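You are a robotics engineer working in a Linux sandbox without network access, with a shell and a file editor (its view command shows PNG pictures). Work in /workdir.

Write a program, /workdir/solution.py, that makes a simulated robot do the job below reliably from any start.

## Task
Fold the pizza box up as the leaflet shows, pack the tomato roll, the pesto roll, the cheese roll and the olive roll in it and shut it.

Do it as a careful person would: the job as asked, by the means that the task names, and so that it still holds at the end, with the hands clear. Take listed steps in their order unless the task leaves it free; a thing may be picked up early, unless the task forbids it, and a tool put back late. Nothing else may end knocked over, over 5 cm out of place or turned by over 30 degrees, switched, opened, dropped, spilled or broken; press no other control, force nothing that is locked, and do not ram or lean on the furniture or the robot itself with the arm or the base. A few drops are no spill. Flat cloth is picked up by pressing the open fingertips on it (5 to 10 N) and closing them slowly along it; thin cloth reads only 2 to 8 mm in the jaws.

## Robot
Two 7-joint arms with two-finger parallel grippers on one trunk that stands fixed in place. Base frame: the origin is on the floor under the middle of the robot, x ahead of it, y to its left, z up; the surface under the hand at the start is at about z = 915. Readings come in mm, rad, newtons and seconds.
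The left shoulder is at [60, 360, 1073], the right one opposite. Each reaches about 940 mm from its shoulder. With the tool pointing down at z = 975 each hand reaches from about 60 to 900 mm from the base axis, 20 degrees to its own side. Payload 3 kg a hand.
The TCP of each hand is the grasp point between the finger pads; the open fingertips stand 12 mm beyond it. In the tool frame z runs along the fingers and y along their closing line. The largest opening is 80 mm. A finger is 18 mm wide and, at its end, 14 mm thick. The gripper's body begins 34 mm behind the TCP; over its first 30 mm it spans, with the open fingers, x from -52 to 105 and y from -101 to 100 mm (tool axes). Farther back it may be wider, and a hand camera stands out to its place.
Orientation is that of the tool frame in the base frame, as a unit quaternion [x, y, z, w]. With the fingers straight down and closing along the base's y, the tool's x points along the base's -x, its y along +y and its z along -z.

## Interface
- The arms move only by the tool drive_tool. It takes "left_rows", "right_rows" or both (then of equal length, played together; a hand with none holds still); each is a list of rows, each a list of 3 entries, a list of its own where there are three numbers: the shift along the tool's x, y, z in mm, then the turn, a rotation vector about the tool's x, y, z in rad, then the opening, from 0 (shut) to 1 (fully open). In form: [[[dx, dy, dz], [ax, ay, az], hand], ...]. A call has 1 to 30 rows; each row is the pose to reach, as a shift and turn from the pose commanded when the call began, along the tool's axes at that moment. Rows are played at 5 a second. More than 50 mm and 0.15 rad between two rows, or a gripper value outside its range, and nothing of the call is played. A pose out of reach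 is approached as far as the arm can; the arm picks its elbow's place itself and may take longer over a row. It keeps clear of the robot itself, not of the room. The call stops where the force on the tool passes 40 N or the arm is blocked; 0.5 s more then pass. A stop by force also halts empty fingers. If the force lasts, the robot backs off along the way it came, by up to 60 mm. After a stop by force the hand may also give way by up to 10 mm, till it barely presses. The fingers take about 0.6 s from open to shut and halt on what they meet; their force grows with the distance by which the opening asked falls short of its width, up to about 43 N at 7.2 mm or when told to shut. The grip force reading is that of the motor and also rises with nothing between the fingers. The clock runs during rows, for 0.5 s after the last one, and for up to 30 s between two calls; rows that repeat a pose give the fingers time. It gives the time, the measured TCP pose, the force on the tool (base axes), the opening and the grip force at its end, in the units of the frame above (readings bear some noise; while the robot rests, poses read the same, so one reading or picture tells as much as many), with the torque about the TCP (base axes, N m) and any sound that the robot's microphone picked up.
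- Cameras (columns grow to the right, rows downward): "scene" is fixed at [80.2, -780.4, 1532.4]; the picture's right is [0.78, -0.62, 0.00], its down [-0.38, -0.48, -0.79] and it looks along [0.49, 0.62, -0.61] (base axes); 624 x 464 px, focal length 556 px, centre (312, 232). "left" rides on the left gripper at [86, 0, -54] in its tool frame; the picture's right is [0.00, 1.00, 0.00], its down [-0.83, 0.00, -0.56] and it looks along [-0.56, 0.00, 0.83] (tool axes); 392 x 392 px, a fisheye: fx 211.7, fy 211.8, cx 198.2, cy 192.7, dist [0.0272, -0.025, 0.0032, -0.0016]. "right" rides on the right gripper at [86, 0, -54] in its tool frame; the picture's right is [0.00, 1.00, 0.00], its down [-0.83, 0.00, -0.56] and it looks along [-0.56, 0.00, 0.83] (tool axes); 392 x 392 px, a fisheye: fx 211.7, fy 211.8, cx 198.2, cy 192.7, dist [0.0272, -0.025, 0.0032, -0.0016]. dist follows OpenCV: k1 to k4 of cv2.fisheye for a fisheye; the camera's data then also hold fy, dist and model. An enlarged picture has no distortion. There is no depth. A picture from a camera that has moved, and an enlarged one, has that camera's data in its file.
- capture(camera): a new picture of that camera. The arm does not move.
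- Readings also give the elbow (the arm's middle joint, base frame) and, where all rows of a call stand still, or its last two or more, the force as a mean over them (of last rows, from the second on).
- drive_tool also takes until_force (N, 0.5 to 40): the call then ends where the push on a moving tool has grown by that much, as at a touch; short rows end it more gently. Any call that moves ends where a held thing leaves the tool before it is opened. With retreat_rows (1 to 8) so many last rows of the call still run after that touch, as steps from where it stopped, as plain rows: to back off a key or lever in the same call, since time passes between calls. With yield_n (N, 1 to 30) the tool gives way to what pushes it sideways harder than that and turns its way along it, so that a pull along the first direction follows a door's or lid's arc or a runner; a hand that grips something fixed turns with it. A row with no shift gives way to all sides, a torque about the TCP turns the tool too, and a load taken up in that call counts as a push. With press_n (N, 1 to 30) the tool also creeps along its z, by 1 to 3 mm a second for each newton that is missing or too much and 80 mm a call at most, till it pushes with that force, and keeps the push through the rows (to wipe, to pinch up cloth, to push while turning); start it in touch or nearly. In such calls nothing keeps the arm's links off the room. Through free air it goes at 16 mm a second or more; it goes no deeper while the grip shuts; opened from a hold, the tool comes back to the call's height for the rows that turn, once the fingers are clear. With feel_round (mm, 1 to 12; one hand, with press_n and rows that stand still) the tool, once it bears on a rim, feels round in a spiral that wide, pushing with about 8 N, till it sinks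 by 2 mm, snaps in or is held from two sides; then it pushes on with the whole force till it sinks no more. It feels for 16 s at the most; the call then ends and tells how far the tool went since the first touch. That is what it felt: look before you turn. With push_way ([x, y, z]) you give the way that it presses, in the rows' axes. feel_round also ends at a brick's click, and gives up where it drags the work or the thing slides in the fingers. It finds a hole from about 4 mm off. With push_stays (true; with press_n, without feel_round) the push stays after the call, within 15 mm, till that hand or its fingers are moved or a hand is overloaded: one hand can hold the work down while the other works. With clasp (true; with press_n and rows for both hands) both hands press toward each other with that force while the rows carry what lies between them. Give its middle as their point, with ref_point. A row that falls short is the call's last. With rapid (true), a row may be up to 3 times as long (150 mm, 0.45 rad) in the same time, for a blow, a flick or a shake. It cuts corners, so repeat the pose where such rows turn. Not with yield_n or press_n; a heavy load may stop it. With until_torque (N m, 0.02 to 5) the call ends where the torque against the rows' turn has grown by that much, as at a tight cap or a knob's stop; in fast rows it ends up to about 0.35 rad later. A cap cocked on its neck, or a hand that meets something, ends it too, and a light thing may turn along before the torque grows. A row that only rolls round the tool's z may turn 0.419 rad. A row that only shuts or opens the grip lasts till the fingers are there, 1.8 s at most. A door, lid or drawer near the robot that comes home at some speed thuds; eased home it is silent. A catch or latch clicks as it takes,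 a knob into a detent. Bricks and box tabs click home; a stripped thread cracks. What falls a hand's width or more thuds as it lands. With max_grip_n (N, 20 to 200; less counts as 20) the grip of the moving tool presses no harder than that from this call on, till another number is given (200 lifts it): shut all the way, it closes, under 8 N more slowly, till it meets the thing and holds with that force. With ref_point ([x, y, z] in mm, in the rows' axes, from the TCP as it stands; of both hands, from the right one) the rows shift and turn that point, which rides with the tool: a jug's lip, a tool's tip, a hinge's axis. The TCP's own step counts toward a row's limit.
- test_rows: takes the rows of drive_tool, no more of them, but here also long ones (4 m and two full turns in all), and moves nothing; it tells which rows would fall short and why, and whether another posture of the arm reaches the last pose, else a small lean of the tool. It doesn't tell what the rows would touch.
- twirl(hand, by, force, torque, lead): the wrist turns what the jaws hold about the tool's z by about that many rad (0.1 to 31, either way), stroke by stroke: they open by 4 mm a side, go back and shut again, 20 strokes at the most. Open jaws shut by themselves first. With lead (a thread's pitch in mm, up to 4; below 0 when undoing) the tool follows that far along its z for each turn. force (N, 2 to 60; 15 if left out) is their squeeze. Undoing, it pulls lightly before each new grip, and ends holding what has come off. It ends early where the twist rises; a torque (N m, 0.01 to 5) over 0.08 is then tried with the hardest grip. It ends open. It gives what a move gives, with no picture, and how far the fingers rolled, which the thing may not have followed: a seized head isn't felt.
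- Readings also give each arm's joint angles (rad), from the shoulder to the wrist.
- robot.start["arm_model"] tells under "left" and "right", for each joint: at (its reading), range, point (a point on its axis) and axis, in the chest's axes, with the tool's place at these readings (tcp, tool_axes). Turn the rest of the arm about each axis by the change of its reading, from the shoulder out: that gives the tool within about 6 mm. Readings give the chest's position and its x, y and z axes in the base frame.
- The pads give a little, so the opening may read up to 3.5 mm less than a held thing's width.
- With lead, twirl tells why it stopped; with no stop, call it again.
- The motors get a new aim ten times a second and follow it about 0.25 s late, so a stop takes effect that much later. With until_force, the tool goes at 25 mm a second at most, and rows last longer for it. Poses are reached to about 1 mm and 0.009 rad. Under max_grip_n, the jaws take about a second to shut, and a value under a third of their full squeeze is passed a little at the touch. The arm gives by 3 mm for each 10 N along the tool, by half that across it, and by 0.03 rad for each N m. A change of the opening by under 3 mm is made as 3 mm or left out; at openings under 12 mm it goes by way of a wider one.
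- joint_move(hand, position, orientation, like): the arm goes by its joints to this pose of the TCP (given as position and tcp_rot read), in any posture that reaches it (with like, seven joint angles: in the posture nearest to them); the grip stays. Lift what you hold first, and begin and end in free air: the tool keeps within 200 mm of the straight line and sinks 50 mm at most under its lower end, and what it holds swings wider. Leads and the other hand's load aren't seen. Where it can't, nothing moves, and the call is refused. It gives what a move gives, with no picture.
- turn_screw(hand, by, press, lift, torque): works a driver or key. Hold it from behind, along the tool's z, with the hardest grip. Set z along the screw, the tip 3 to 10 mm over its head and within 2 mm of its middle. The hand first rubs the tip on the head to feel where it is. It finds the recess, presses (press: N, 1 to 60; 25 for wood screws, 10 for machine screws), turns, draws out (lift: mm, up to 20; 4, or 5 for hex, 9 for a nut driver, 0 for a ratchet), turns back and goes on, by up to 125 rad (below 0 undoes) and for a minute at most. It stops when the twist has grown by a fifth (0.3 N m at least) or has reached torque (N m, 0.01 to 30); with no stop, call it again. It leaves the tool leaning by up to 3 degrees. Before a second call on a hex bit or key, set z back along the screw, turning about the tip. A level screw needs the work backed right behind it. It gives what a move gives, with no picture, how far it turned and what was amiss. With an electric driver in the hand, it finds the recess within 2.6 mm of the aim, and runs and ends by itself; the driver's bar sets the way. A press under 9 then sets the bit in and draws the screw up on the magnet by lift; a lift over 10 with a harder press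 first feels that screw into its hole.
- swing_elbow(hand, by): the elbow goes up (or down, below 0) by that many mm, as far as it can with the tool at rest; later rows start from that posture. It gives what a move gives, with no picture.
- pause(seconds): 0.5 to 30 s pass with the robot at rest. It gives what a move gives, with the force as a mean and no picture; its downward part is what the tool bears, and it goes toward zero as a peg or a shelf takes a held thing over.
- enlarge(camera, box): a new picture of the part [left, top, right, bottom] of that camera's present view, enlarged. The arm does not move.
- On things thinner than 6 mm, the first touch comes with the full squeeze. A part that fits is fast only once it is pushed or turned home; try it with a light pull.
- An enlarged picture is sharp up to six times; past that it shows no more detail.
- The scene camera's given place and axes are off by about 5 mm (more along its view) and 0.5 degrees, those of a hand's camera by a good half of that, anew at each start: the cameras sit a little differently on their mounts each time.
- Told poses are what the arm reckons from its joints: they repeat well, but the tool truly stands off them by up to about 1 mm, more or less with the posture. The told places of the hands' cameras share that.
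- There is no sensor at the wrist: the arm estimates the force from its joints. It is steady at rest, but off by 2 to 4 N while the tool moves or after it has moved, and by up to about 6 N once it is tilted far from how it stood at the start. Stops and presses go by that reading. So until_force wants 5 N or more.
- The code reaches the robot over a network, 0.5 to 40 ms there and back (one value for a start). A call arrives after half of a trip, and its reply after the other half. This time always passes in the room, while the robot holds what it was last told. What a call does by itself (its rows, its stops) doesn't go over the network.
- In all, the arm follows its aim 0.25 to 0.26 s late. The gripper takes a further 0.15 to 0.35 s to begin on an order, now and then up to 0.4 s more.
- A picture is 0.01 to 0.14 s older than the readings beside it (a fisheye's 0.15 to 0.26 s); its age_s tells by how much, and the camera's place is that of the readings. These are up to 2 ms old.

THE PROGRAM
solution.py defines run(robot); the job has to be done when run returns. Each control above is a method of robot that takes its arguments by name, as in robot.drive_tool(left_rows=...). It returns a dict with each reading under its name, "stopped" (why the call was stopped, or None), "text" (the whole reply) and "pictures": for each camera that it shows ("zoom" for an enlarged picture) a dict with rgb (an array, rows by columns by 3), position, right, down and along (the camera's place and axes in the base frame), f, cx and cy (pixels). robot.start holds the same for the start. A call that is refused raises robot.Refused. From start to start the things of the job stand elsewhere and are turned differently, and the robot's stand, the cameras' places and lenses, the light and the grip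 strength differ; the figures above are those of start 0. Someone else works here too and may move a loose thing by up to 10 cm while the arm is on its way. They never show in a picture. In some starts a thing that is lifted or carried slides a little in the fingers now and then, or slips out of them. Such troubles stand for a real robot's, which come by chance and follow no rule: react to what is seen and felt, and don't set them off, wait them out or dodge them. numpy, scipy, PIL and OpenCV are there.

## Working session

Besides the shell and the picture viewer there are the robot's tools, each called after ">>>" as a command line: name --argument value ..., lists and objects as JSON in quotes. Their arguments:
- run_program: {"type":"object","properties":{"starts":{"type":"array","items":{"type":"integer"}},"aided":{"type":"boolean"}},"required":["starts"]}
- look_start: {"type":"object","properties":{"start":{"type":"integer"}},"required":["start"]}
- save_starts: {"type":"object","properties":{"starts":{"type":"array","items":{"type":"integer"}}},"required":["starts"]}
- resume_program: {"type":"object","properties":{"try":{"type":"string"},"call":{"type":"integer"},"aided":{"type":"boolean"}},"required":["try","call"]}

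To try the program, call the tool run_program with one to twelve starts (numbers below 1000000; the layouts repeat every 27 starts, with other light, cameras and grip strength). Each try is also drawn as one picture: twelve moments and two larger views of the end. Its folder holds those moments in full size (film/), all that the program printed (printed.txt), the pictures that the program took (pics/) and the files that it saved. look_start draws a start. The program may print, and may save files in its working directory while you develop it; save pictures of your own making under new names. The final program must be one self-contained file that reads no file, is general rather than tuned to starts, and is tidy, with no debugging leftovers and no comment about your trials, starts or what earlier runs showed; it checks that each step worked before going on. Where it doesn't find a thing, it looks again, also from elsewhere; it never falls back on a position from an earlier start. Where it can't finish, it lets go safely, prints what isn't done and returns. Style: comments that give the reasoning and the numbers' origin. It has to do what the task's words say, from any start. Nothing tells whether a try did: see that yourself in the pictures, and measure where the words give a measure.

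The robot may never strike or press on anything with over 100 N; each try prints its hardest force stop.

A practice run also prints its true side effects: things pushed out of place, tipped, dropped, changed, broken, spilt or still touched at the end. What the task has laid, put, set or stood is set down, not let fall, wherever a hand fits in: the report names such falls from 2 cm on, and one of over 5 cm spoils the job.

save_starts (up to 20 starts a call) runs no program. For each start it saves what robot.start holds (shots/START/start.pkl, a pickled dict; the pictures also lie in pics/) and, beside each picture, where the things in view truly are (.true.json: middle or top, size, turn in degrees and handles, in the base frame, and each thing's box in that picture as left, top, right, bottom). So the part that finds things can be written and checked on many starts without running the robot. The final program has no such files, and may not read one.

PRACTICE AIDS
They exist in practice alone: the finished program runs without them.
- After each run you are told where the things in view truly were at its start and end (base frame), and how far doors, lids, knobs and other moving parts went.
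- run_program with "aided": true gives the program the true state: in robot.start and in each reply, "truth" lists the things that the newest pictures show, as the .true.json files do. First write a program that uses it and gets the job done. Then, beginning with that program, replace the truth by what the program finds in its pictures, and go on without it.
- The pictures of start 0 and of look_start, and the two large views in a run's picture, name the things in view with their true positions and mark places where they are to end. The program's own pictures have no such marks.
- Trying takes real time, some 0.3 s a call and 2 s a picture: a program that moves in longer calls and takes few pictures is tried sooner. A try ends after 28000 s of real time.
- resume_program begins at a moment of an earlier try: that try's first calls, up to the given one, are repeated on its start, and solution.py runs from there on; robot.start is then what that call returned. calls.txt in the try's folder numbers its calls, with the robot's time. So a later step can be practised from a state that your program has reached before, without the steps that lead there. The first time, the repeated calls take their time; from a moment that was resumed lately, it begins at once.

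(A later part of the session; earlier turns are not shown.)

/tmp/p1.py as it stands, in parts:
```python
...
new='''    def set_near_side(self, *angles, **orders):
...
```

>>> run_program --starts '[371608,981145,661680,853580,112838,917955,406576,419297,537532,886022,402807,609224]'

```text
start 371608: the program ran to its end; ended at 758 s after 415 calls; force stops 0; side effects: none; picture: runs/101_start371608/film.png
truly, at the start (base frame, mm): pizza box middle [715.0, -87.0, 916.0], turned 150.0 degrees; tomato roll middle [666.0, 263.0, 929.0], turned 92.0 degrees; pizza box inside top [714.0, -88.0, 918.0], turned 150.0 degrees; pesto roll middle [670.0, 179.0, 929.0], turned 162.0 degrees; cheese roll middle [750.0, 267.0, 929.0], turned -128.0 degrees; olive roll middle [754.0, 183.0, 929.0], turned -58.0 degrees; pizza box right back ear middle [562.0, -132.0, 916.0], turned to 0.0 degrees (shut 90.0, open 0.0); pizza box right lid wing middle [514.0, -237.0, 916.0], turned to 0.0 degrees (shut 90.0, open 0.0); pizza box back wall middle [658.0, -187.0, 916.0], turned to -0.0 degrees (shut 90.0, open 0.0); small baking tin middle [710.0, 223.0, 920.0], turned 92.0 degrees; pizza box right side middle [618.0, -32.0, 916.0], turned to 0.0 degrees (shut 90.0, open 0.0); pizza box lid middle [603.0, -284.0, 916.0], turned to 0.0 degrees (shut 90.0, open 0.0); toaster cancel button middle [830.0, 270.0, 953.0], slid to -0.0 (shut 0.0, open 2.0); kitchen scale tare button middle [826.0, 377.0, 934.0], slid to -0.0 (shut 0.0, open 2.0); toaster browning dial middle [827.0, 210.0, 953.0], turned to 100.0 degrees (shut 0.0, open 250.0); pizza box lid flap middle [551.0, -376.0, 916.0], turned to 0.0 degrees (shut 90.0, open 0.0)
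truly, at the end (base frame, mm): pizza box middle [636.0, -55.0, 916.0], turned -178.0 degrees; pizza box inside top [636.0, -57.0, 918.0], turned -178.0 degrees; olive roll middle [606.0, -22.0, 928.0], turned -15.0 degrees; pizza box wall top middle [633.0, 34.0, 965.0], turned to 87.4 degrees (shut 90.0, open 0.0); pizza box front wall middle [633.0, 37.0, 941.0], turned to 89.4 degrees (shut 90.0, open 0.0); pizza box inner wall middle [633.0, 30.0, 941.0], turned to 91.7 degrees (shut 90.0, open 0.0); pizza box lid middle [636.0, -62.0, 963.0], turned to 93.7 degrees (shut 90.0, open 0.0); pizza box right lid wing middle [555.0, -62.0, 944.0], turned to 91.0 degrees (shut 90.0, open 0.0); small baking tin middle [710.0, 223.0, 920.0], turned 92.0 degrees; pizza box right side middle [549.0, -58.0, 941.0], turned to 89.4 degrees (shut 90.0, open 0.0); pizza box back wall middle [639.0, -147.0, 941.0], turned to 87.5 degrees (shut 90.0, open 0.0); pizza box left side middle [723.0, -52.0, 941.0], turned to 89.4 degrees (shut 90.0, open 0.0); toaster browning dial middle [827.0, 210.0, 953.0], turned to 100.0 degrees (shut 0.0, open 250.0); toaster cancel button middle [830.0, 270.0, 953.0], slid to -0.0 (shut 0.0, open 2.0); toaster lever middle [936.0, 240.0, 1041.0], slid to -0.0 (shut 0.0, open 76.0); kitchen scale tare button middle [826.0, 377.0, 934.0], slid to -0.0 (shut 0.0, open 2.0)
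truly, parts that move: pizza box right back ear turns from 90 (shut) to 0 (open) degrees: 0 at the start, 0 to 149.2 on the way, 89.6 at the end; pizza box right lid wing turns from 90 (shut) to 0 (open) degrees: 0 at the start, 0 to 159.9 on the way, 91 at the end; pizza box back wall turns from 90 (shut) to 0 (open) degrees: -0 at the start, -2.6 to 90.5 on the way, 87.5 at the end; pizza box right side turns from 90 (shut) to 0 (open) degrees: 0 at the start, -0.2 to 99.8 on the way, 89.4 at the end; pizza box lid turns from 90 (shut) to 0 (open) degrees: 0 at the start, -3.4 to 93.7 on the way, 93.7 at the end; toaster cancel button slides from 0 (shut) to 2 (open) mm: -0 at the start, -0 to -0 on the way, -0 at the end; kitchen scale tare button slides from 0 (shut) to 2 (open) mm: -0 at the start, -0 to -0 on the way, -0 at the end; toaster browning dial turns from 0 (shut) to 250 (open) degrees: 100 at the start, 100 to 100 on the way, 100 at the end
pack the cheese roll: the roll is no longer where it was
The box is folded, packed and shut.

start 981145: the program ran to its end; ended at 699 s after 379 calls; force stops 0; side effects: none; picture: runs/101_start981145/film.png
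truly, at the start (base frame, mm): pizza box middle [682.0, -88.0, 916.0], turned -178.0 degrees; tomato roll middle [673.0, 308.0, 929.0], turned -2.0 degrees; pizza box inside top [682.0, -90.0, 918.0], turned -178.0 degrees; pesto roll middle [589.0, 311.0, 929.0], turned 68.0 degrees; cheese roll middle [671.0, 224.0, 929.0], turned 138.0 degrees; olive roll middle [587.0, 227.0, 929.0], turned -152.0 degrees; pizza box right back ear middle [576.0, -207.0, 916.0], turned to 0.0 degrees (shut 90.0, open 0.0); pizza box right side middle [571.0, -92.0, 916.0], turned to 0.0 degrees (shut 90.0, open 0.0); pizza box back wall middle [686.0, -204.0, 916.0], turned to -0.0 degrees (shut 90.0, open 0.0); pizza box right lid wing middle [590.0, -321.0, 916.0], turned to 0.0 degrees (shut 90.0, open 0.0); small baking tin middle [630.0, 268.0, 920.0], turned -2.0 degrees; pizza box lid middle [691.0, -314.0, 916.0], turned to 0.0 degrees (shut 90.0, open 0.0); pizza box right front ear middle [567.0, 25.0, 916.0], turned to -0.0 degrees (shut 90.0, open 0.0); pizza box left back ear middle [797.0, -199.0, 916.0], turned to 0.0 degrees (shut 90.0, open 0.0); pizza box front wall middle [678.0, 28.0, 916.0], turned to -0.0 degrees (shut 90.0, open 0.0); toaster cancel button middle [780.0, 270.0, 953.0], slid to -0.0 (shut 0.0, open 2.0)
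truly, at the end (base frame, mm): pizza box middle [577.0, -71.0, 916.0], turned -179.0 degrees; pizza box inside top [577.0, -73.0, 918.0], turned -179.0 degrees; olive roll middle [544.0, -38.0, 928.0], turned -107.0 degrees; pizza box lid middle [577.0, -78.0, 963.0], turned to 93.7 degrees (shut 90.0, open 0.0); pizza box right lid wing middle [495.0, -77.0, 944.0], turned to 90.3 degrees (shut 90.0, open 0.0); pizza box right side middle [490.0, -73.0, 941.0], turned to 89.4 degrees (shut 90.0, open 0.0); pizza box back wall middle [579.0, -164.0, 941.0], turned to 87.4 degrees (shut 90.0, open 0.0); pizza box wall top middle [575.0, 18.0, 965.0], turned to 87.8 degrees (shut 90.0, open 0.0); pizza box inner wall middle [575.0, 14.0, 941.0], turned to 91.3 degrees (shut 90.0, open 0.0); pizza box left side middle [664.0, -69.0, 941.0], turned to 89.4 degrees (shut 90.0, open 0.0); pizza box front wall middle [575.0, 21.0, 941.0], turned to 89.4 degrees (shut 90.0, open 0.0); small baking tin middle [630.0, 268.0, 920.0], turned -2.0 degrees; kitchen scale tare button middle [776.0, 377.0, 934.0], slid to -0.0 (shut 0.0, open 2.0); dishwasher normal button middle [498.0, -281.0, 803.0], slid to -0.0 (shut 0.0, open 2.0); dishwasher quick button middle [498.0, -303.0, 803.0], slid to -0.0 (shut 0.0, open 2.0); dishwasher start button middle [498.0, -326.0, 803.0], slid to -0.0 (shut 0.0, open 2.0)
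truly, parts that move: pizza box right back ear turns from 90 (shut) to 0 (open) degrees: 0 at the start, 0 to 151.3 on the way, 89.5 at the end; pizza box right side turns from 90 (shut) to 0 (open) degrees: 0 at the start, -0.1 to 101 on the way, 89.4 at the end; pizza box back wall turns from 90 (shut) to 0 (open) degrees: -0 at the start, -5 to 90.5 on the way, 87.4 at the end; pizza box right lid wing turns from 90 (shut) to 0 (open) degrees: 0 at the start, 0 to 158.5 on the way, 90.3 at the end; pizza box lid turns from 90 (shut) to 0 (open) degrees: 0 at the start, -3.4 to 93.7 on the way, 93.7 at the end; pizza box right front ear turns from 90 (shut) to 0 (open) degrees: -0 at the start, -0 to 122.6 on the way, 89.6 at the end; pizza box left back ear turns from 90 (shut) to 0 (open) degrees: 0 at the start, -2.8 to 152.6 on the way, 89.5 at the end; pizza box front wall turns from 90 (shut) to 0 (open) degrees: -0 at the start, -0 to 90.6 on the way, 89.4 at the end
The box is folded, packed and shut.

start 661680: the program ran to its end; ended at 734 s after 384 calls; force stops 0; side effects: none; picture: runs/101_start661680/film.png
truly, at the start (base frame, mm): pizza box middle [713.0, -111.0, 916.0], turned -166.0 degrees; tomato roll middle [664.0, 201.0, 929.0], turned -86.0 degrees; pizza box inside top [713.0, -113.0, 918.0], turned -166.0 degrees; pesto roll middle [659.0, 285.0, 929.0], turned -16.0 degrees; cheese roll middle [580.0, 196.0, 929.0], turned 54.0 degrees; olive roll middle [575.0, 280.0, 929.0], turned 124.0 degrees; pizza box right side middle [605.0, -137.0, 916.0], turned to 0.0 degrees (shut 90.0, open 0.0); pizza box right front ear middle [577.0, -23.0, 916.0], turned to -0.0 degrees (shut 90.0, open 0.0); pizza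 box front wall middle [685.0, 1.0, 916.0], turned to -0.0 degrees (shut 90.0, open 0.0); pizza box right back ear middle [633.0, -249.0, 916.0], turned to 0.0 degrees (shut 90.0, open 0.0); pizza box wall top middle [679.0, 28.0, 916.0], turned to -0.0 degrees (shut 90.0, open 0.0); pizza box inner wall middle [672.0, 54.0, 916.0], turned to 0.0 degrees (shut 90.0, open 0.0); pizza box back wall middle [740.0, -224.0, 916.0], turned to -0.0 degrees (shut 90.0, open 0.0); small baking tin middle [620.0, 241.0, 920.0], turned -86.0 degrees; pizza box left side middle [820.0, -85.0, 916.0], turned to 0.0 degrees (shut 90.0, open 0.0); pizza box left front ear middle [792.0, 29.0, 916.0], turned to -0.0 degrees (shut 90.0, open 0.0)
truly, at the end (base frame, mm): pizza box middle [577.0, -66.0, 916.0], turned -179.0 degrees; pizza box inside top [577.0, -67.0, 918.0], turned -179.0 degrees; olive roll middle [544.0, -33.0, 928.0], turned 169.0 degrees; pizza box wall top middle [576.0, 23.0, 965.0], turned to 88.0 degrees (shut 90.0, open 0.0); pizza box front wall middle [576.0, 26.0, 941.0], turned to 89.4 degrees (shut 90.0, open 0.0); pizza box inner wall middle [576.0, 19.0, 941.0], turned to 91.1 degrees (shut 90.0, open 0.0); pizza box lid middle [577.0, -73.0, 963.0], turned to 93.4 degrees (shut 90.0, open 0.0); pizza box right lid wing middle [496.0, -71.0, 944.0], turned to 91.1 degrees (shut 90.0, open 0.0); pizza box right side middle [490.0, -67.0, 941.0], turned to 89.3 degrees (shut 90.0, open 0.0); small baking tin middle [620.0, 241.0, 920.0], turned -86.0 degrees; pizza box back wall middle [578.0, -158.0, 941.0], turned to 87.4 degrees (shut 90.0, open 0.0); pizza box left side middle [664.0, -64.0, 941.0], turned to 89.4 degrees (shut 90.0, open 0.0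); toaster browning dial middle [777.0, 210.0, 953.0], turned to 100.0 degrees (shut 0.0, open 250.0); toaster lever middle [886.0, 240.0, 1041.0], slid to -0.0 (shut 0.0, open 76.0); kitchen scale tare button middle [776.0, 377.0, 934.0], slid to -0.0 (shut 0.0, open 2.0); toaster middle [917.0, 240.0, 1010.0], turned -90.0 degrees
truly, parts that move: pizza box right side turns from 90 (shut) to 0 (open) degrees: 0 at the start, -0.2 to 100.3 on the way, 89.3 at the end; pizza box right front ear turns from 90 (shut) to 0 (open) degrees: -0 at the start, -0 to 125 on the way, 89.6 at the end; pizza box front wall turns from 90 (shut) to 0 (open) degrees: -0 at the start, -0 to 90.6 on the way, 89.4 at the end; pizza box right back ear turns from 90 (shut) to 0 (open) degrees: 0 at the start, 0 to 153.5 on the way, 89.5 at the end; pizza box wall top turns from 90 (shut) to 0 (open) degrees: -0 at the start, -0 to 97.9 on the way, 88 at the end; pizza box inner wall turns from 90 (shut) to 0 (open) degrees: 0 at the start, 0 to 108.9 on the way, 91.1 at the end; pizza box back wall turns from 90 (shut) to 0 (open) degrees: -0 at the start, -5.7 to 90.5 on the way, 87.4 at the end; pizza box left side turns from 90 (shut) to 0 (open) degrees: 0 at the start, 0 to 135.2 on the way, 89.4 at the end
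The box is folded, packed and shut.

start 853580: the program ran to its end; ended at 709 s after 379 calls; force stops 0; side effects: none; picture: runs/101_start853580/film.png
truly, at the start (base frame, mm): pizza box middle [720.0, -189.0, 916.0], turned 178.0 degrees; tomato roll middle [769.0, 129.0, 929.0], turned -89.0 degrees; pizza box inside top [720.0, -191.0, 918.0], turned 178.0 degrees; pesto roll middle [767.0, 213.0, 929.0], turned -19.0 degrees; cheese roll middle [685.0, 127.0, 929.0], turned 51.0 degrees; olive roll middle [683.0, 211.0, 929.0], turned 121.0 degrees; pizza box right side middle [609.0, -185.0, 916.0], turned to 0.0 degrees (shut 90.0, open 0.0); pizza box right back ear middle [605.0, -300.0, 916.0], turned to 0.0 degrees (shut 90.0, open 0.0); pizza box back wall middle [715.0, -305.0, 916.0], turned to -0.0 degrees (shut 90.0, open 0.0); pizza box right front ear middle [614.0, -68.0, 916.0], turned to -0.0 degrees (shut 90.0, open 0.0); pizza box front wall middle [725.0, -74.0, 916.0], turned to -0.0 degrees (shut 90.0, open 0.0); pizza box left side middle [831.0, -194.0, 916.0], turned to 0.0 degrees (shut 90.0, open 0.0); pizza box wall top middle [726.0, -46.0, 916.0], turned to -0.0 degrees (shut 90.0, open 0.0); pizza box left back ear middle [826.0, -309.0, 916.0], turned to 0.0 degrees (shut 90.0, open 0.0); pizza box right lid wing middle [610.0, -415.0, 916.0], turned to 0.0 degrees (shut 90.0, open 0.0); pizza box inner wall middle [727.0, -19.0, 916.0], turned to 0.0 degrees (shut 90.0, open 0.0)
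truly, at the end (base frame, mm): pizza box middle [687.0, -63.0, 916.0], turned 179.0 degrees; pizza box inside top [687.0, -64.0, 918.0], turned 179.0 degrees; olive roll middle [719.0, -98.0, 928.0], turned 167.0 degrees; pizza box wall top middle [688.0, 26.0, 965.0], turned to 88.3 degrees (shut 90.0, open 0.0); pizza box front wall middle [688.0, 29.0, 941.0], turned to 89.4 degrees (shut 90.0, open 0.0); pizza box inner wall middle [688.0, 22.0, 941.0], turned to 90.9 degrees (shut 90.0, open 0.0); small baking tin middle [726.0, 170.0, 920.0], turned -89.0 degrees; pizza box lid middle [687.0, -70.0, 963.0], turned to 93.5 degrees (shut 90.0, open 0.0); pizza box right lid wing middle [605.0, -66.0, 944.0], turned to 90.6 degrees (shut 90.0, open 0.0); pizza box right side middle [600.0, -62.0, 941.0], turned to 89.4 degrees (shut 90.0, open 0.0); pizza box back wall middle [686.0, -155.0, 941.0], turned to 87.4 degrees (shut 90.0, open 0.0); pizza box left side middle [774.0, -63.0, 941.0], turned to 89.4 degrees (shut 90.0, open 0.0); pizza box left back ear middle [746.0, -152.0, 941.0], turned to 89.5 degrees (shut 90.0, open 0.0); toaster browning dial middle [877.0, 160.0, 953.0], turned to 100.0 degrees (shut 0.0, open 250.0); toaster lever middle [986.0, 190.0, 1041.0], slid to -0.0 (shut 0.0, open 76.0); kitchen scale tare button middle [876.0, 327.0, 934.0], slid to -0.0 (shut 0.0, open 2.0)
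truly, parts that move: pizza box right side turns from 90 (shut) to 0 (open) degrees: 0 at the start, -0.3 to 100.9 on the way, 89.4 at the end; pizza box right back ear turns from 90 (shut) to 0 (open) degrees: 0 at the start, 0 to 154.9 on the way, 89.5 at the end; pizza box back wall turns from 90 (shut) to 0 (open) degrees: -0 at the start, -4.3 to 90.5 on the way, 87.4 at the end; pizza box right front ear turns from 90 (shut) to 0 (open) degrees: -0 at the start, -0 to 121.9 on the way, 89.6 at the end; pizza box front wall turns from 90 (shut) to 0 (open) degrees: -0 at the start, -0 to 90.6 on the way, 89.4 at the end; pizza box left side turns from 90 (shut) to 0 (open) degrees: 0 at the start, 0 to 137.4 on the way, 89.4 at the end; pizza box wall top turns from 90 (shut) to 0 (open) degrees: -0 at the start, -0.1 to 98.1 on the way, 88.3 at the end; pizza box left back ear turns from 90 (shut) to 0 (open) degrees: 0 at the start, -4.1 to 151.9 on the way, 89.5 at the end
The box is folded, packed and shut.

start 112838: the program ran to its end; ended at 726 s after 383 calls; force stops 0; side effects: none; picture: runs/101_start112838/film.png
truly, at the start (base frame, mm): pizza box middle [701.0, -186.0, 916.0], turned 176.0 degrees; tomato roll middle [639.0, 230.0, 929.0], turned 90.0 degrees; pizza box inside top [700.0, -188.0, 918.0], turned 176.0 degrees; pesto roll middle [640.0, 146.0, 929.0], turned 160.0 degrees; cheese roll middle [723.0, 230.0, 929.0], turned -130.0 degrees; olive roll middle [724.0, 146.0, 929.0], turned -60.0 degrees; pizza box right side middle [590.0, -179.0, 916.0], turned to 0.0 degrees (shut 90.0, open 0.0); pizza box back wall middle [693.0, -302.0, 916.0], turned to -0.0 degrees (shut 90.0, open 0.0); pizza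 box right back ear middle [583.0, -294.0, 916.0], turned to 0.0 degrees (shut 90.0, open 0.0); pizza box front wall middle [708.0, -71.0, 916.0], turned to -0.0 degrees (shut 90.0, open 0.0); pizza box right front ear middle [598.0, -62.0, 916.0], turned to -0.0 degrees (shut 90.0, open 0.0); pizza box left side middle [811.0, -193.0, 916.0], turned to 0.0 degrees (shut 90.0, open 0.0); pizza box wall top middle [710.0, -43.0, 916.0], turned to -0.0 degrees (shut 90.0, open 0.0); small baking tin middle [681.0, 188.0, 920.0], turned 90.0 degrees; pizza box left back ear middle [803.0, -308.0, 916.0], turned to 0.0 degrees (shut 90.0, open 0.0); pizza box inner wall middle [711.0, -16.0, 916.0], turned to 0.0 degrees (shut 90.0, open 0.0)
truly, at the end (base frame, mm): pizza box middle [638.0, -124.0, 916.0], turned 179.0 degrees; pizza box inside top [638.0, -126.0, 918.0], turned 179.0 degrees; olive roll middle [607.0, -88.0, 928.0], turned -17.0 degrees; pizza box wall top middle [639.0, -35.0, 965.0], turned to 87.1 degrees (shut 90.0, open 0.0); pizza box front wall middle [639.0, -32.0, 941.0], turned to 89.4 degrees (shut 90.0, open 0.0); pizza box inner wall middle [639.0, -39.0, 941.0], turned to 92.0 degrees (shut 90.0, open 0.0); pizza box lid middle [638.0, -131.0, 963.0], turned to 93.6 degrees (shut 90.0, open 0.0); pizza box right lid wing middle [555.0, -127.0, 944.0], turned to 88.8 degrees (shut 90.0, open 0.0); pizza box right side middle [551.0, -123.0, 941.0], turned to 89.4 degrees (shut 90.0, open 0.0); pizza box back wall middle [636.0, -217.0, 941.0], turned to 87.4 degrees (shut 90.0, open 0.0); small baking tin middle [681.0, 188.0, 920.0], turned 90.0 degrees; pizza box left side middle [725.0, -125.0, 941.0], turned to 89.4 degrees (shut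 90.0, open 0.0); toaster browning dial middle [827.0, 60.0, 953.0], turned to 100.0 degrees (shut 0.0, open 250.0); toaster cancel button middle [830.0, 120.0, 953.0], slid to -0.0 (shut 0.0, open 2.0); toaster lever middle [936.0, 90.0, 1041.0], slid to -0.0 (shut 0.0, open 76.0); kitchen scale tare button middle [826.0, 227.0, 934.0], slid to -0.0 (shut 0.0, open 2.0)
truly, parts that move: pizza box right side turns from 90 (shut) to 0 (open) degrees: 0 at the start, -0.1 to 100.8 on the way, 89.4 at the end; pizza box back wall turns from 90 (shut) to 0 (open) degrees: -0 at the start, -2.9 to 90.5 on the way, 87.4 at the end; pizza box right back ear turns from 90 (shut) to 0 (open) degrees: 0 at the start, 0 to 150.4 on the way, 89.5 at the end; pizza box front wall turns from 90 (shut) to 0 (open) degrees: -0 at the start, -0.1 to 90.5 on the way, 89.4 at the end; pizza box right front ear turns from 90 (shut) to 0 (open) degrees: -0 at the start, -0 to 124.3 on the way, 89.6 at the end; pizza box left side turns from 90 (shut) to 0 (open) degrees: 0 at the start, 0 to 135.3 on the way, 89.4 at the end; pizza box wall top turns from 90 (shut) to 0 (open) degrees: -0 at the start, -0.1 to 96.4 on the way, 87.1 at the end; pizza box left back ear turns from 90 (shut) to 0 (open) degrees: 0 at the start, -1.3 to 150.4 on the way, 89.5 at the end
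The box is folded, packed and shut.

start 917955: the program ran to its end; ended at 730 s after 389 calls; force stops 0; side effects: none; picture: runs/101_start917955/film.png
truly, at the start (base frame, mm): pizza box middle [701.0, -257.0, 916.0], turned 153.0 degrees; tomato roll middle [700.0, 117.0, 929.0], turned 12.0 degrees; pizza box inside top [700.0, -259.0, 918.0], turned 153.0 degrees; pesto roll middle [618.0, 99.0, 929.0], turned 82.0 degrees; cheese roll middle [718.0, 35.0, 929.0], turned 152.0 degrees; olive roll middle [635.0, 17.0, 929.0], turned -138.0 degrees; small baking tin middle [668.0, 67.0, 920.0], turned 12.0 degrees; pizza box right back ear middle [551.0, -311.0, 916.0], turned to 0.0 degrees (shut 90.0, open 0.0); pizza box right side middle [602.0, -208.0, 916.0], turned to 0.0 degrees (shut 90.0, open 0.0); pizza box right lid wing middle [508.0, -417.0, 916.0], turned to 0.0 degrees (shut 90.0, open 0.0); pizza box back wall middle [649.0, -361.0, 916.0], turned to -0.0 degrees (shut 90.0, open 0.0); pizza box right front ear middle [655.0, -103.0, 916.0], turned to -0.0 degrees (shut 90.0, open 0.0); kitchen scale tare button middle [826.0, 177.0, 934.0], slid to -0.0 (shut 0.0, open 2.0); toaster cancel button middle [830.0, 70.0, 953.0], slid to -0.0 (shut 0.0, open 2.0); pizza box lid middle [599.0, -459.0, 916.0], turned to -0.0 degrees (shut 90.0, open 0.0); toaster browning dial middle [827.0, 10.0, 953.0], turned to 100.0 degrees (shut 0.0, open 250.0)
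truly, at the end (base frame, mm): pizza box middle [637.0, -179.0, 916.0], turned 179.0 degrees; tomato roll middle [604.0, -214.0, 928.0], turned -33.0 degrees; pizza box inside top [637.0, -181.0, 918.0], turned 179.0 degrees; pesto roll middle [672.0, -148.0, 928.0], turned 36.0 degrees; cheese roll middle [606.0, -147.0, 928.0], turned -164.0 degrees; olive roll middle [671.0, -216.0, 928.0], turned -94.0 degrees; pizza box wall top middle [639.0, -90.0, 965.0], turned to 87.3 degrees (shut 90.0, open 0.0); pizza box front wall middle [640.0, -87.0, 941.0], turned to 89.4 degrees (shut 90.0, open 0.0); pizza box inner wall middle [639.0, -94.0, 941.0], turned to 91.8 degrees (shut 90.0, open 0.0); small baking tin middle [668.0, 67.0, 920.0], turned 12.0 degrees; pizza box lid middle [637.0, -186.0, 963.0], turned to 93.5 degrees (shut 90.0, open 0.0); pizza box right lid wing middle [556.0, -181.0, 944.0], turned to 90.7 degrees (shut 90.0, open 0.0); pizza box right side middle [551.0, -177.0, 941.0], turned to 89.4 degrees (shut 90.0, open 0.0); pizza box right back ear middle [576.0, -266.0, 941.0], turned to 89.5 degrees (shut 90.0, open 0.0); pizza box back wall middle [635.0, -272.0, 941.0], turned to 87.4 degrees (shut 90.0, open 0.0); pizza box left back ear middle [695.0, -269.0, 941.0], turned to 89.5 degrees (shut 90.0, open 0.0)
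truly, parts that move: pizza box right back ear turns from 90 (shut) to 0 (open) degrees: 0 at the start, 0 to 151.2 on the way, 89.5 at the end; pizza box right side turns from 90 (shut) to 0 (open) degrees: 0 at the start, 0 to 100.4 on the way, 89.4 at the end; pizza box right lid wing turns from 90 (shut) to 0 (open) degrees: 0 at the start, -0.1 to 159.5 on the way, 90.7 at the end; pizza box back wall turns from 90 (shut) to 0 (open) degrees: -0 at the start, -6.1 to 90.5 on the way, 87.4 at the end; pizza box right front ear turns from 90 (shut) to 0 (open) degrees: -0 at the start, -0 to 120.6 on the way, 89.6 at the end; kitchen scale tare button slides from 0 (shut) to 2 (open) mm: -0 at the start, -0 to -0 on the way, -0 at the end; toaster cancel button slides from 0 (shut) to 2 (open) mm: -0 at the start, -0 to -0 on the way, -0 at the end; pizza box lid turns from 90 (shut) to 0 (open) degrees: -0 at the start, -3.5 to 93.5 on the way, 93.5 at the end
The box is folded, packed and shut.

start 406576: the program ran to its end; ended at 720 s after 380 calls; force stops 0; side effects: none; picture: runs/101_start406576/film.png
truly, at the start (base frame, mm): pizza box middle [630.0, -208.0, 916.0], turned 163.0 degrees; tomato roll middle [615.0, 119.0, 929.0], turned -173.0 degrees; pizza box inside top [630.0, -209.0, 918.0], turned 163.0 degrees; pesto roll middle [698.0, 128.0, 929.0], turned -103.0 degrees; cheese roll middle [605.0, 202.0, 929.0], turned -33.0 degrees; olive roll middle [689.0, 212.0, 929.0], turned 37.0 degrees; small baking tin middle [652.0, 165.0, 920.0], turned -173.0 degrees; pizza box right side middle [524.0, -176.0, 916.0], turned to 0.0 degrees (shut 90.0, open 0.0); pizza box front wall middle [663.0, -97.0, 916.0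], turned to -0.0 degrees (shut 90.0, open 0.0); pizza box right front ear middle [558.0, -64.0, 916.0], turned to -0.0 degrees (shut 90.0, open 0.0); pizza box wall top middle [671.0, -71.0, 916.0], turned to -0.0 degrees (shut 90.0, open 0.0); pizza box back wall middle [597.0, -319.0, 916.0], turned to -0.0 degrees (shut 90.0, open 0.0); pizza box inner wall middle [679.0, -45.0, 916.0], turned to 0.0 degrees (shut 90.0, open 0.0); pizza box right back ear middle [491.0, -287.0, 916.0], turned to 0.0 degrees (shut 90.0, open 0.0); pizza box left side middle [736.0, -240.0, 916.0], turned to 0.0 degrees (shut 90.0, open 0.0); kitchen scale tare button middle [776.0, 327.0, 934.0], slid to -0.0 (shut 0.0, open 2.0)
truly, at the end (base frame, mm): pizza box inside top [580.0, -107.0, 918.0], turned 180.0 degrees; olive roll middle [548.0, -71.0, 928.0], turned 82.0 degrees; pizza box wall top middle [581.0, -17.0, 965.0], turned to 86.5 degrees (shut 90.0, open 0.0); pizza box front wall middle [581.0, -13.0, 941.0], turned to 89.4 degrees (shut 90.0, open 0.0); pizza box inner wall middle [581.0, -20.0, 941.0], turned to 92.6 degrees (shut 90.0, open 0.0); pizza box lid middle [580.0, -112.0, 963.0], turned to 93.5 degrees (shut 90.0, open 0.0); small baking tin middle [652.0, 165.0, 920.0], turned -173.0 degrees; pizza box right lid wing middle [499.0, -109.0, 944.0], turned to 90.9 degrees (shut 90.0, open 0.0); pizza box right side middle [494.0, -104.0, 941.0], turned to 89.3 degrees (shut 90.0, open 0.0); pizza box back wall middle [580.0, -198.0, 941.0], turned to 87.4 degrees (shut 90.0, open 0.0); pizza box left side middle [667.0, -106.0, 941.0], turned to 89.4 degrees (shut 90.0, open 0.0); toaster browning dial middle [777.0, 160.0, 953.0], turned to 100.0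 degrees (shut 0.0, open 250.0); toaster cancel button middle [780.0, 220.0, 953.0], slid to -0.0 (shut 0.0, open 2.0); toaster lever middle [886.0, 190.0, 1041.0], slid to -0.0 (shut 0.0, open 76.0); kitchen scale tare button middle [776.0, 327.0, 934.0], slid to -0.0 (shut 0.0, open 2.0); toaster middle [917.0, 190.0, 1010.0], turned -90.0 degrees
truly, parts that move: pizza box right side turns from 90 (shut) to 0 (open) degrees: 0 at the start, 0 to 100.2 on the way, 89.3 at the end; pizza box front wall turns from 90 (shut) to 0 (open) degrees: -0 at the start, -0 to 90.7 on the way, 89.4 at the end; pizza box right front ear turns from 90 (shut) to 0 (open) degrees: -0 at the start, -0 to 121.6 on the way, 89.6 at the end; pizza box wall top turns from 90 (shut) to 0 (open) degrees: -0 at the start, -0.1 to 97.6 on the way, 86.5 at the end; pizza box back wall turns from 90 (shut) to 0 (open) degrees: -0 at the start, -5.6 to 90.5 on the way, 87.4 at the end; pizza box inner wall turns from 90 (shut) to 0 (open) degrees: 0 at the start, -0.1 to 107.5 on the way, 92.6 at the end; pizza box right back ear turns from 90 (shut) to 0 (open) degrees: 0 at the start, 0 to 152.7 on the way, 89.6 at the end; pizza box left side turns from 90 (shut) to 0 (open) degrees: 0 at the start, 0 to 134.7 on the way, 89.4 at the end
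The box is folded, packed and shut.

start 419297: the program ran to its end; ended at 741 s after 390 calls; force stops 0; side effects: none; picture: runs/101_start419297/film.png
truly, at the start (base frame, mm): pizza box middle [672.0, -149.0, 916.0], turned 152.0 degrees; tomato roll middle [717.0, 237.0, 929.0], turned -87.0 degrees; pizza box inside top [672.0, -150.0, 918.0], turned 152.0 degrees; pesto roll middle [712.0, 320.0, 929.0], turned -17.0 degrees; cheese roll middle [633.0, 232.0, 929.0], turned 53.0 degrees; olive roll middle [628.0, 316.0, 929.0], turned 123.0 degrees; small baking tin middle [672.0, 276.0, 920.0], turned -87.0 degrees; pizza box right side middle [575.0, -97.0, 916.0], turned to 0.0 degrees (shut 90.0, open 0.0); pizza box right back ear middle [521.0, -199.0, 916.0], turned to 0.0 degrees (shut 90.0, open 0.0); pizza box right front ear middle [629.0, 7.0, 916.0], turned to -0.0 degrees (shut 90.0, open 0.0); pizza box right lid wing middle [476.0, -305.0, 916.0], turned to 0.0 degrees (shut 90.0, open 0.0); pizza box back wall middle [618.0, -251.0, 916.0], turned to -0.0 degrees (shut 90.0, open 0.0); toaster browning dial middle [827.0, 210.0, 953.0], turned to 100.0 degrees (shut 0.0, open 250.0); pizza box front wall middle [726.0, -46.0, 916.0], turned to -0.0 degrees (shut 90.0, open 0.0); pizza box lid middle [567.0, -349.0, 916.0], turned to 0.0 degrees (shut 90.0, open 0.0); pizza box wall top middle [739.0, -22.0, 916.0], turned to -0.0 degrees (shut 90.0, open 0.0)
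truly, at the end (base frame, mm): pizza box middle [627.0, -60.0, 916.0], turned -179.0 degrees; pizza box inside top [627.0, -62.0, 918.0], turned -179.0 degrees; olive roll middle [596.0, -26.0, 928.0], turned 168.0 degrees; pizza box wall top middle [627.0, 28.0, 965.0], turned to 87.4 degrees (shut 90.0, open 0.0); pizza box front wall middle [627.0, 32.0, 941.0], turned to 89.4 degrees (shut 90.0, open 0.0); pizza box inner wall middle [627.0, 25.0, 941.0], turned to 91.7 degrees (shut 90.0, open 0.0); pizza box lid middle [627.0, -67.0, 962.0], turned to 93.8 degrees (shut 90.0, open 0.0); pizza box right lid wing middle [545.0, -65.0, 944.0], turned to 89.6 degrees (shut 90.0, open 0.0); pizza box right side middle [541.0, -61.0, 941.0], turned to 89.4 degrees (shut 90.0, open 0.0); pizza box back wall middle [628.0, -153.0, 941.0], turned to 87.5 degrees (shut 90.0, open 0.0); pizza box left side middle [714.0, -59.0, 941.0], turned to 89.4 degrees (shut 90.0, open 0.0); small baking tin middle [672.0, 276.0, 920.0], turned -87.0 degrees; toaster browning dial middle [827.0, 210.0, 953.0], turned to 100.0 degrees (shut 0.0, open 250.0); toaster cancel button middle [830.0, 270.0, 953.0], slid to -0.0 (shut 0.0, open 2.0); toaster lever middle [936.0, 240.0, 1041.0], slid to -0.0 (shut 0.0, open 76.0); kitchen scale tare button middle [826.0, 377.0, 934.0], slid to -0.0 (shut 0.0, open 2.0)
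truly, parts that move: pizza box right side turns from 90 (shut) to 0 (open) degrees: 0 at the start, 0 to 100.4 on the way, 89.4 at the end; pizza box right back ear turns from 90 (shut) to 0 (open) degrees: 0 at the start, 0 to 151.8 on the way, 89.6 at the end; pizza box right front ear turns from 90 (shut) to 0 (open) degrees: -0 at the start, -0 to 121.9 on the way, 89.6 at the end; pizza box right lid wing turns from 90 (shut) to 0 (open) degrees: 0 at the start, -0.2 to 157.3 on the way, 89.6 at the end; pizza box back wall turns from 90 (shut) to 0 (open) degrees: -0 at the start, -2.7 to 90.5 on the way, 87.5 at the end; toaster browning dial turns from 0 (shut) to 250 (open) degrees: 100 at the start, 100 to 100 on the way, 100 at the end; pizza box front wall turns from 90 (shut) to 0 (open) degrees: -0 at the start, -0 to 90.7 on the way, 89.4 at the end; pizza box lid turns from 90 (shut) to 0 (open) degrees: 0 at the start, -3.4 to 93.8 on the way, 93.8 at the end
The box is folded, packed and shut.

start 537532: the program ran to its end; ended at 764 s after 398 calls; force stops 0; side effects: none; picture: runs/101_start537532/film.png
truly, at the start (base frame, mm): pizza box middle [767.0, -223.0, 916.0], turned 155.0 degrees; tomato roll middle [630.0, 137.0, 929.0], turned -164.0 degrees; pizza box inside top [766.0, -225.0, 918.0], turned 155.0 degrees; pesto roll middle [711.0, 160.0, 929.0], turned -94.0 degrees; cheese roll middle [607.0, 218.0, 929.0], turned -24.0 degrees; olive roll middle [688.0, 241.0, 929.0], turned 46.0 degrees; small baking tin middle [659.0, 189.0, 920.0], turned -164.0 degrees; pizza box right back ear middle [618.0, -282.0, 916.0], turned to 0.0 degrees (shut 90.0, open 0.0); pizza box right lid wing middle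 [579.0, -390.0, 916.0], turned to 0.0 degrees (shut 90.0, open 0.0); toaster browning dial middle [827.0, 110.0, 953.0], turned to 100.0 degrees (shut 0.0, open 250.0); pizza box right side middle [666.0, -177.0, 916.0], turned to 0.0 degrees (shut 90.0, open 0.0); pizza box back wall middle [718.0, -328.0, 916.0], turned to -0.0 degrees (shut 90.0, open 0.0); pizza box lid middle [672.0, -429.0, 916.0], turned to 0.0 degrees (shut 90.0, open 0.0); toaster lever middle [936.0, 140.0, 1041.0], slid to -0.0 (shut 0.0, open 76.0); pizza box lid flap middle [628.0, -525.0, 916.0], turned to 0.0 degrees (shut 90.0, open 0.0); cracker box flap middle [708.0, -660.0, 1125.0], turned to -0.0 degrees (shut 0.0, open 190.0)
truly, at the end (base frame, mm): pizza box middle [643.0, -117.0, 916.0], turned 180.0 degrees; pizza box inside top [643.0, -119.0, 918.0], turned 180.0 degrees; olive roll middle [613.0, -86.0, 928.0], turned 90.0 degrees; pizza box wall top middle [643.0, -29.0, 965.0], turned to 87.7 degrees (shut 90.0, open 0.0); pizza box front wall middle [643.0, -25.0, 941.0], turned to 89.4 degrees (shut 90.0, open 0.0); pizza box inner wall middle [643.0, -32.0, 941.0], turned to 91.5 degrees (shut 90.0, open 0.0); pizza box lid middle [643.0, -124.0, 963.0], turned to 93.6 degrees (shut 90.0, open 0.0); pizza box right lid wing middle [561.0, -121.0, 944.0], turned to 91.4 degrees (shut 90.0, open 0.0); pizza box right side middle [556.0, -117.0, 941.0], turned to 89.4 degrees (shut 90.0, open 0.0); small baking tin middle [659.0, 189.0, 920.0], turned -164.0 degrees; pizza box back wall middle [642.0, -210.0, 941.0], turned to 87.4 degrees (shut 90.0, open 0.0); pizza box left side middle [729.0, -118.0, 941.0], turned to 89.4 degrees (shut 90.0, open 0.0); toaster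 browning dial middle [827.0, 110.0, 953.0], turned to 100.0 degrees (shut 0.0, open 250.0); toaster cancel button middle [830.0, 170.0, 953.0], slid to -0.0 (shut 0.0, open 2.0); toaster lever middle [936.0, 140.0, 1041.0], slid to -0.0 (shut 0.0, open 76.0); kitchen scale tare button middle [826.0, 277.0, 934.0], slid to -0.0 (shut 0.0, open 2.0)
truly, parts that move: pizza box right back ear turns from 90 (shut) to 0 (open) degrees: 0 at the start, 0 to 152.5 on the way, 89.5 at the end; pizza box right lid wing turns from 90 (shut) to 0 (open) degrees: 0 at the start, -0.3 to 160.1 on the way, 91.4 at the end; toaster browning dial turns from 0 (shut) to 250 (open) degrees: 100 at the start, 100 to 100 on the way, 100 at the end; pizza box right side turns from 90 (shut) to 0 (open) degrees: 0 at the start, 0 to 99.8 on the way, 89.4 at the end; pizza box back wall turns from 90 (shut) to 0 (open) degrees: -0 at the start, -6.4 to 90.5 on the way, 87.4 at the end; pizza box lid turns from 90 (shut) to 0 (open) degrees: 0 at the start, -3.4 to 93.6 on the way, 93.6 at the end; toaster lever slides from 0 (shut) to 76 (open) mm: -0 at the start, -0 to -0 on the way, -0 at the end; pizza box lid flap turns from 90 (shut) to 0 (open) degrees: 0 at the start, 0 to 98.5 on the way, 86.1 at the end
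The box is folded, packed and shut.

start 886022: the program ran to its end; ended at 707 s after 378 calls; force stops 0; side effects: none; picture: runs/101_start886022/film.png
truly, at the start (base frame, mm): pizza box middle [723.0, -224.0, 916.0], turned 175.0 degrees; tomato roll middle [565.0, 267.0, 929.0], turned 85.0 degrees; pizza box inside top [723.0, -225.0, 918.0], turned 175.0 degrees; pesto roll middle [557.0, 183.0, 929.0], turned 155.0 degrees; cheese roll middle [649.0, 259.0, 929.0], turned -135.0 degrees; olive roll middle [641.0, 175.0, 929.0], turned -65.0 degrees; pizza box right front ear middle [623.0, -98.0, 916.0], turned to -0.0 degrees (shut 90.0, open 0.0); pizza box right side middle [613.0, -215.0, 916.0], turned to 0.0 degrees (shut 90.0, open 0.0); pizza box front wall middle [733.0, -108.0, 916.0], turned to -0.0 degrees (shut 90.0, open 0.0); small baking tin middle [603.0, 221.0, 920.0], turned 85.0 degrees; pizza box wall top middle [735.0, -81.0, 916.0], turned to -0.0 degrees (shut 90.0, open 0.0); pizza box inner wall middle [737.0, -54.0, 916.0], turned to 0.0 degrees (shut 90.0, open 0.0); kitchen scale tare button middle [776.0, 277.0, 934.0], slid to -0.0 (shut 0.0, open 2.0); pizza box right back ear middle [604.0, -330.0, 916.0], turned to 0.0 degrees (shut 90.0, open 0.0); pizza box left front ear middle [843.0, -116.0, 916.0], turned to -0.0 degrees (shut 90.0, open 0.0); pizza box left side middle [834.0, -233.0, 916.0], turned to 0.0 degrees (shut 90.0, open 0.0)
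truly, at the end (base frame, mm): pizza box middle [579.0, -159.0, 916.0], turned -180.0 degrees; pizza box inside top [579.0, -161.0, 918.0], turned -180.0 degrees; olive roll middle [548.0, -124.0, 928.0], turned -19.0 degrees; pizza box wall top middle [579.0, -70.0, 965.0], turned to 87.6 degrees (shut 90.0, open 0.0); pizza box front wall middle [579.0, -67.0, 941.0], turned to 89.4 degrees (shut 90.0, open 0.0); pizza box inner wall middle [579.0, -74.0, 941.0], turned to 91.5 degrees (shut 90.0, open 0.0); pizza box lid middle [579.0, -166.0, 963.0], turned to 93.7 degrees (shut 90.0, open 0.0); pizza box right lid wing middle [497.0, -163.0, 944.0], turned to 89.9 degrees (shut 90.0, open 0.0); pizza box right side middle [492.0, -159.0, 941.0], turned to 89.4 degrees (shut 90.0, open 0.0); pizza box back wall middle [579.0, -252.0, 941.0], turned to 87.4 degrees (shut 90.0, open 0.0); pizza box left side middle [666.0, -159.0, 941.0], turned to 89.4 degrees (shut 90.0, open 0.0); toaster browning dial middle [777.0, 110.0, 953.0], turned to 100.0 degrees (shut 0.0, open 250.0); small baking tin middle [603.0, 221.0, 920.0], turned 85.0 degrees; toaster cancel button middle [780.0, 170.0, 953.0], slid to -0.0 (shut 0.0, open 2.0); toaster lever middle [886.0, 140.0, 1041.0], slid to -0.0 (shut 0.0, open 76.0); kitchen scale tare button middle [776.0, 277.0, 934.0], slid to -0.0 (shut 0.0, open 2.0)
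truly, parts that move: pizza box right front ear turns from 90 (shut) to 0 (open) degrees: -0 at the start, -0 to 125.6 on the way, 89.6 at the end; pizza box right side turns from 90 (shut) to 0 (open) degrees: 0 at the start, 0 to 100.3 on the way, 89.4 at the end; pizza box front wall turns from 90 (shut) to 0 (open) degrees: -0 at the start, -0 to 90.6 on the way, 89.4 at the end; pizza box wall top turns from 90 (shut) to 0 (open) degrees: -0 at the start, -0.2 to 98 on the way, 87.6 at the end; pizza box inner wall turns from 90 (shut) to 0 (open) degrees: 0 at the start, -0.3 to 106.2 on the way, 91.5 at the end; kitchen scale tare button slides from 0 (shut) to 2 (open) mm: -0 at the start, -0 to -0 on the way, -0 at the end; pizza box right back ear turns from 90 (shut) to 0 (open) degrees: 0 at the start, 0 to 151.1 on the way, 89.6 at the end; pizza box left front ear turns from 90 (shut) to 0 (open) degrees: -0 at the start, -3.1 to 129.5 on the way, 89.6 at the end
The box is folded, packed and shut.

start 402807: the program ran to its end; ended at 736 s after 388 calls; force stops 0; side effects: none; picture: runs/101_start402807/film.png
truly, at the start (base frame, mm): pizza box middle [703.0, -195.0, 916.0], turned 174.0 degrees; tomato roll middle [698.0, 83.0, 929.0], turned -94.0 degrees; pizza box inside top [703.0, -196.0, 918.0], turned 174.0 degrees; pesto roll middle [704.0, 166.0, 929.0], turned -24.0 degrees; cheese roll middle [615.0, 88.0, 929.0], turned 46.0 degrees; olive roll middle [620.0, 172.0, 929.0], turned 116.0 degrees; pizza box right side middle [593.0, -182.0, 916.0], turned to 0.0 degrees (shut 90.0, open 0.0); pizza box right back ear middle [581.0, -297.0, 916.0], turned to 0.0 degrees (shut 90.0, open 0.0); small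 baking tin middle [659.0, 127.0, 920.0], turned -94.0 degrees; pizza box right front ear middle [606.0, -66.0, 916.0], turned to -0.0 degrees (shut 90.0, open 0.0); pizza box back wall middle [690.0, -310.0, 916.0], turned to -0.0 degrees (shut 90.0, open 0.0); pizza box right lid wing middle [578.0, -412.0, 916.0], turned to 0.0 degrees (shut 90.0, open 0.0); pizza box front wall middle [715.0, -79.0, 916.0], turned to -0.0 degrees (shut 90.0, open 0.0); toaster browning dial middle [827.0, 110.0, 953.0], turned to 100.0 degrees (shut 0.0, open 250.0); pizza box wall top middle [718.0, -52.0, 916.0], turned to -0.0 degrees (shut 90.0, open 0.0); pizza box inner wall middle [721.0, -25.0, 916.0], turned to 0.0 degrees (shut 90.0, open 0.0)
truly, at the end (base frame, mm): pizza box middle [640.0, -119.0, 916.0], turned 180.0 degrees; pizza box inside top [640.0, -121.0, 918.0], turned 180.0 degrees; olive roll middle [674.0, -156.0, 928.0], turned 161.0 degrees; pizza box wall top middle [641.0, -31.0, 965.0], turned to 87.3 degrees (shut 90.0, open 0.0); pizza box front wall middle [641.0, -28.0, 941.0], turned to 89.4 degrees (shut 90.0, open 0.0); pizza box inner wall middle [641.0, -35.0, 941.0], turned to 91.9 degrees (shut 90.0, open 0.0); small baking tin middle [659.0, 127.0, 920.0], turned -94.0 degrees; pizza box lid middle [640.0, -126.0, 963.0], turned to 93.8 degrees (shut 90.0, open 0.0); pizza box right lid wing middle [558.0, -123.0, 944.0], turned to 90.0 degrees (shut 90.0, open 0.0); pizza box right back ear middle [579.0, -207.0, 941.0], turned to 89.6 degrees (shut 90.0, open 0.0); pizza box right side middle [553.0, -119.0, 941.0], turned to 89.4 degrees (shut 90.0, open 0.0); pizza box back wall middle [639.0, -212.0, 941.0], turned to 87.4 degrees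 (shut 90.0, open 0.0); pizza box left side middle [727.0, -120.0, 941.0], turned to 89.4 degrees (shut 90.0, open 0.0); toaster browning dial middle [827.0, 110.0, 953.0], turned to 100.0 degrees (shut 0.0, open 250.0); toaster cancel button middle [830.0, 170.0, 953.0], slid to -0.0 (shut 0.0, open 2.0); toaster lever middle [936.0, 140.0, 1041.0], slid to -0.0 (shut 0.0, open 76.0)
truly, parts that move: pizza box right side turns from 90 (shut) to 0 (open) degrees: 0 at the start, 0 to 100.5 on the way, 89.4 at the end; pizza box right back ear turns from 90 (shut) to 0 (open) degrees: 0 at the start, 0 to 154 on the way, 89.6 at the end; pizza box right front ear turns from 90 (shut) to 0 (open) degrees: -0 at the start, -0 to 125.4 on the way, 89.6 at the end; pizza box back wall turns from 90 (shut) to 0 (open) degrees: -0 at the start, -2.7 to 90.5 on the way, 87.4 at the end; pizza box right lid wing turns from 90 (shut) to 0 (open) degrees: 0 at the start, -0.3 to 158.2 on the way, 90 at the end; pizza box front wall turns from 90 (shut) to 0 (open) degrees: -0 at the start, -0 to 90.7 on the way, 89.4 at the end; toaster browning dial turns from 0 (shut) to 250 (open) degrees: 100 at the start, 100 to 100 on the way, 100 at the end; pizza box wall top turns from 90 (shut) to 0 (open) degrees: -0 at the start, -0.2 to 97.7 on the way, 87.3 at the end
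The box is folded, packed and shut.

start 609224: the program ran to its end; ended at 708 s after 386 calls; force stops 0; side effects: none; picture: runs/101_start609224/film.png
truly, at the start (base frame, mm): pizza box middle [648.0, -166.0, 916.0], turned -170.0 degrees; tomato roll middle [608.0, 216.0, 929.0], turned 79.0 degrees; pizza box inside top [649.0, -167.0, 918.0], turned -170.0 degrees; pesto roll middle [591.0, 133.0, 929.0], turned 149.0 degrees; cheese roll middle [690.0, 199.0, 929.0], turned -141.0 degrees; olive roll middle [674.0, 117.0, 929.0], turned -71.0 degrees; pizza box right side middle [540.0, -185.0, 916.0], turned to 0.0 degrees (shut 90.0, open 0.0); pizza box right front ear middle [519.0, -70.0, 916.0], turned to -0.0 degrees (shut 90.0, open 0.0); small baking tin middle [641.0, 166.0, 920.0], turned 79.0 degrees; pizza box right back ear middle [560.0, -299.0, 916.0], turned to 0.0 degrees (shut 90.0, open 0.0); pizza box front wall middle [628.0, -52.0, 916.0], turned to -0.0 degrees (shut 90.0, open 0.0); pizza box wall top middle [623.0, -25.0, 916.0], turned to -0.0 degrees (shut 90.0, open 0.0); pizza box inner wall middle [619.0, 2.0, 916.0], turned to 0.0 degrees (shut 90.0, open 0.0); pizza box back wall middle [669.0, -280.0, 916.0], turned to -0.0 degrees (shut 90.0, open 0.0); toaster browning dial middle [777.0, 160.0, 953.0], turned to 100.0 degrees (shut 0.0, open 250.0); kitchen scale tare button middle [776.0, 327.0, 934.0], slid to -0.0 (shut 0.0, open 2.0)
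truly, at the end (base frame, mm): pizza box middle [590.0, -106.0, 916.0], turned 180.0 degrees; pizza box inside top [590.0, -107.0, 918.0], turned 180.0 degrees; olive roll middle [558.0, -71.0, 928.0], turned -26.0 degrees; pizza box wall top middle [591.0, -17.0, 965.0], turned to 86.9 degrees (shut 90.0, open 0.0); pizza box front wall middle [591.0, -14.0, 941.0], turned to 89.4 degrees (shut 90.0, open 0.0); pizza box inner wall middle [591.0, -21.0, 941.0], turned to 92.2 degrees (shut 90.0, open 0.0); pizza box lid middle [590.0, -113.0, 963.0], turned to 93.6 degrees (shut 90.0, open 0.0); small baking tin middle [641.0, 166.0, 920.0], turned 79.0 degrees; pizza box right lid wing middle [508.0, -109.0, 944.0], turned to 90.7 degrees (shut 90.0, open 0.0); pizza box right side middle [503.0, -105.0, 941.0], turned to 89.4 degrees (shut 90.0, open 0.0); pizza box back wall middle [589.0, -198.0, 941.0], turned to 87.4 degrees (shut 90.0, open 0.0); pizza box left side middle [677.0, -106.0, 941.0], turned to 89.4 degrees (shut 90.0, open 0.0); toaster browning dial middle [777.0, 160.0, 953.0], turned to 100.0 degrees (shut 0.0, open 250.0); toaster lever middle [886.0, 190.0, 1041.0], slid to -0.0 (shut 0.0, open 76.0); kitchen scale tare button middle [776.0, 327.0, 934.0], slid to -0.0 (shut 0.0, open 2.0); toaster middle [917.0, 190.0, 1010.0], turned -90.0 degrees
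truly, parts that move: pizza box right side turns from 90 (shut) to 0 (open) degrees: 0 at the start, -0.3 to 101.2 on the way, 89.4 at the end; pizza box right front ear turns from 90 (shut) to 0 (open) degrees: -0 at the start, -0 to 121 on the way, 89.6 at the end; pizza box right back ear turns from 90 (shut) to 0 (open) degrees: 0 at the start, 0 to 151.5 on the way, 89.5 at the end; pizza box front wall turns from 90 (shut) to 0 (open) degrees: -0 at the start, -0 to 90.7 on the way, 89.4 at the end; pizza box wall top turns from 90 (shut) to 0 (open) degrees: -0 at the start, -0 to 98.1 on the way, 86.9 at the end; pizza box inner wall turns from 90 (shut) to 0 (open) degrees: 0 at the start, 0 to 107.3 on the way, 92.2 at the end; pizza box back wall turns from 90 (shut) to 0 (open) degrees: -0 at the start, -5.5 to 90.5 on the way, 87.4 at the end; toaster browning dial turns from 0 (shut) to 250 (open) degrees: 100 at the start, 100 to 100 on the way, 100 at the end
The box is folded, packed and shut.
```

```bash
cd /workdir && python3 - <<'E'
import glob
from PIL import Image, ImageDraw
S=[371608, 981145, 661680, 853580, 112838, 917955, 406576, 419297, 537532, 886022, 402807, 609224]
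sheet=Image.new('RGB',(260*6,200*5))
for i,s in enumerate(S):
    f=sorted(glob.glob(f'runs/101_start{s}/pics/*_right.png'))
    for j,k in enumerate((-4,-1)):
        im=Image.open(f[k]).convert('RGB').crop((100,25,360,225)); ImageDraw.Draw(im).text((4,4),f'{s}',fill=(255,0,0))
        n=2*i+j; sheet.paste(im,(260*(n%6),200*(n//6)))
# the retry on 371608: overview before, the looks on the way down, overview after
f=sorted(glob.glob('runs/101_start371608/pics/*_left.png'))[-9:-3]
for i,p in enumerate(f):
    im=Image.open(p).convert('RGB').crop((0,0,392,300)).resize((260,200)); ImageDraw.Draw(im).text((4,4),p[-12:],fill=(255,0,0)); sheet.paste(im,(260*i,800))
sheet.save('pics/final_101.png')
E
cmp solution.py runs/101_start609224/solution.py && echo "solution.py is the tested file"
```

```text
solution.py is the tested file
```

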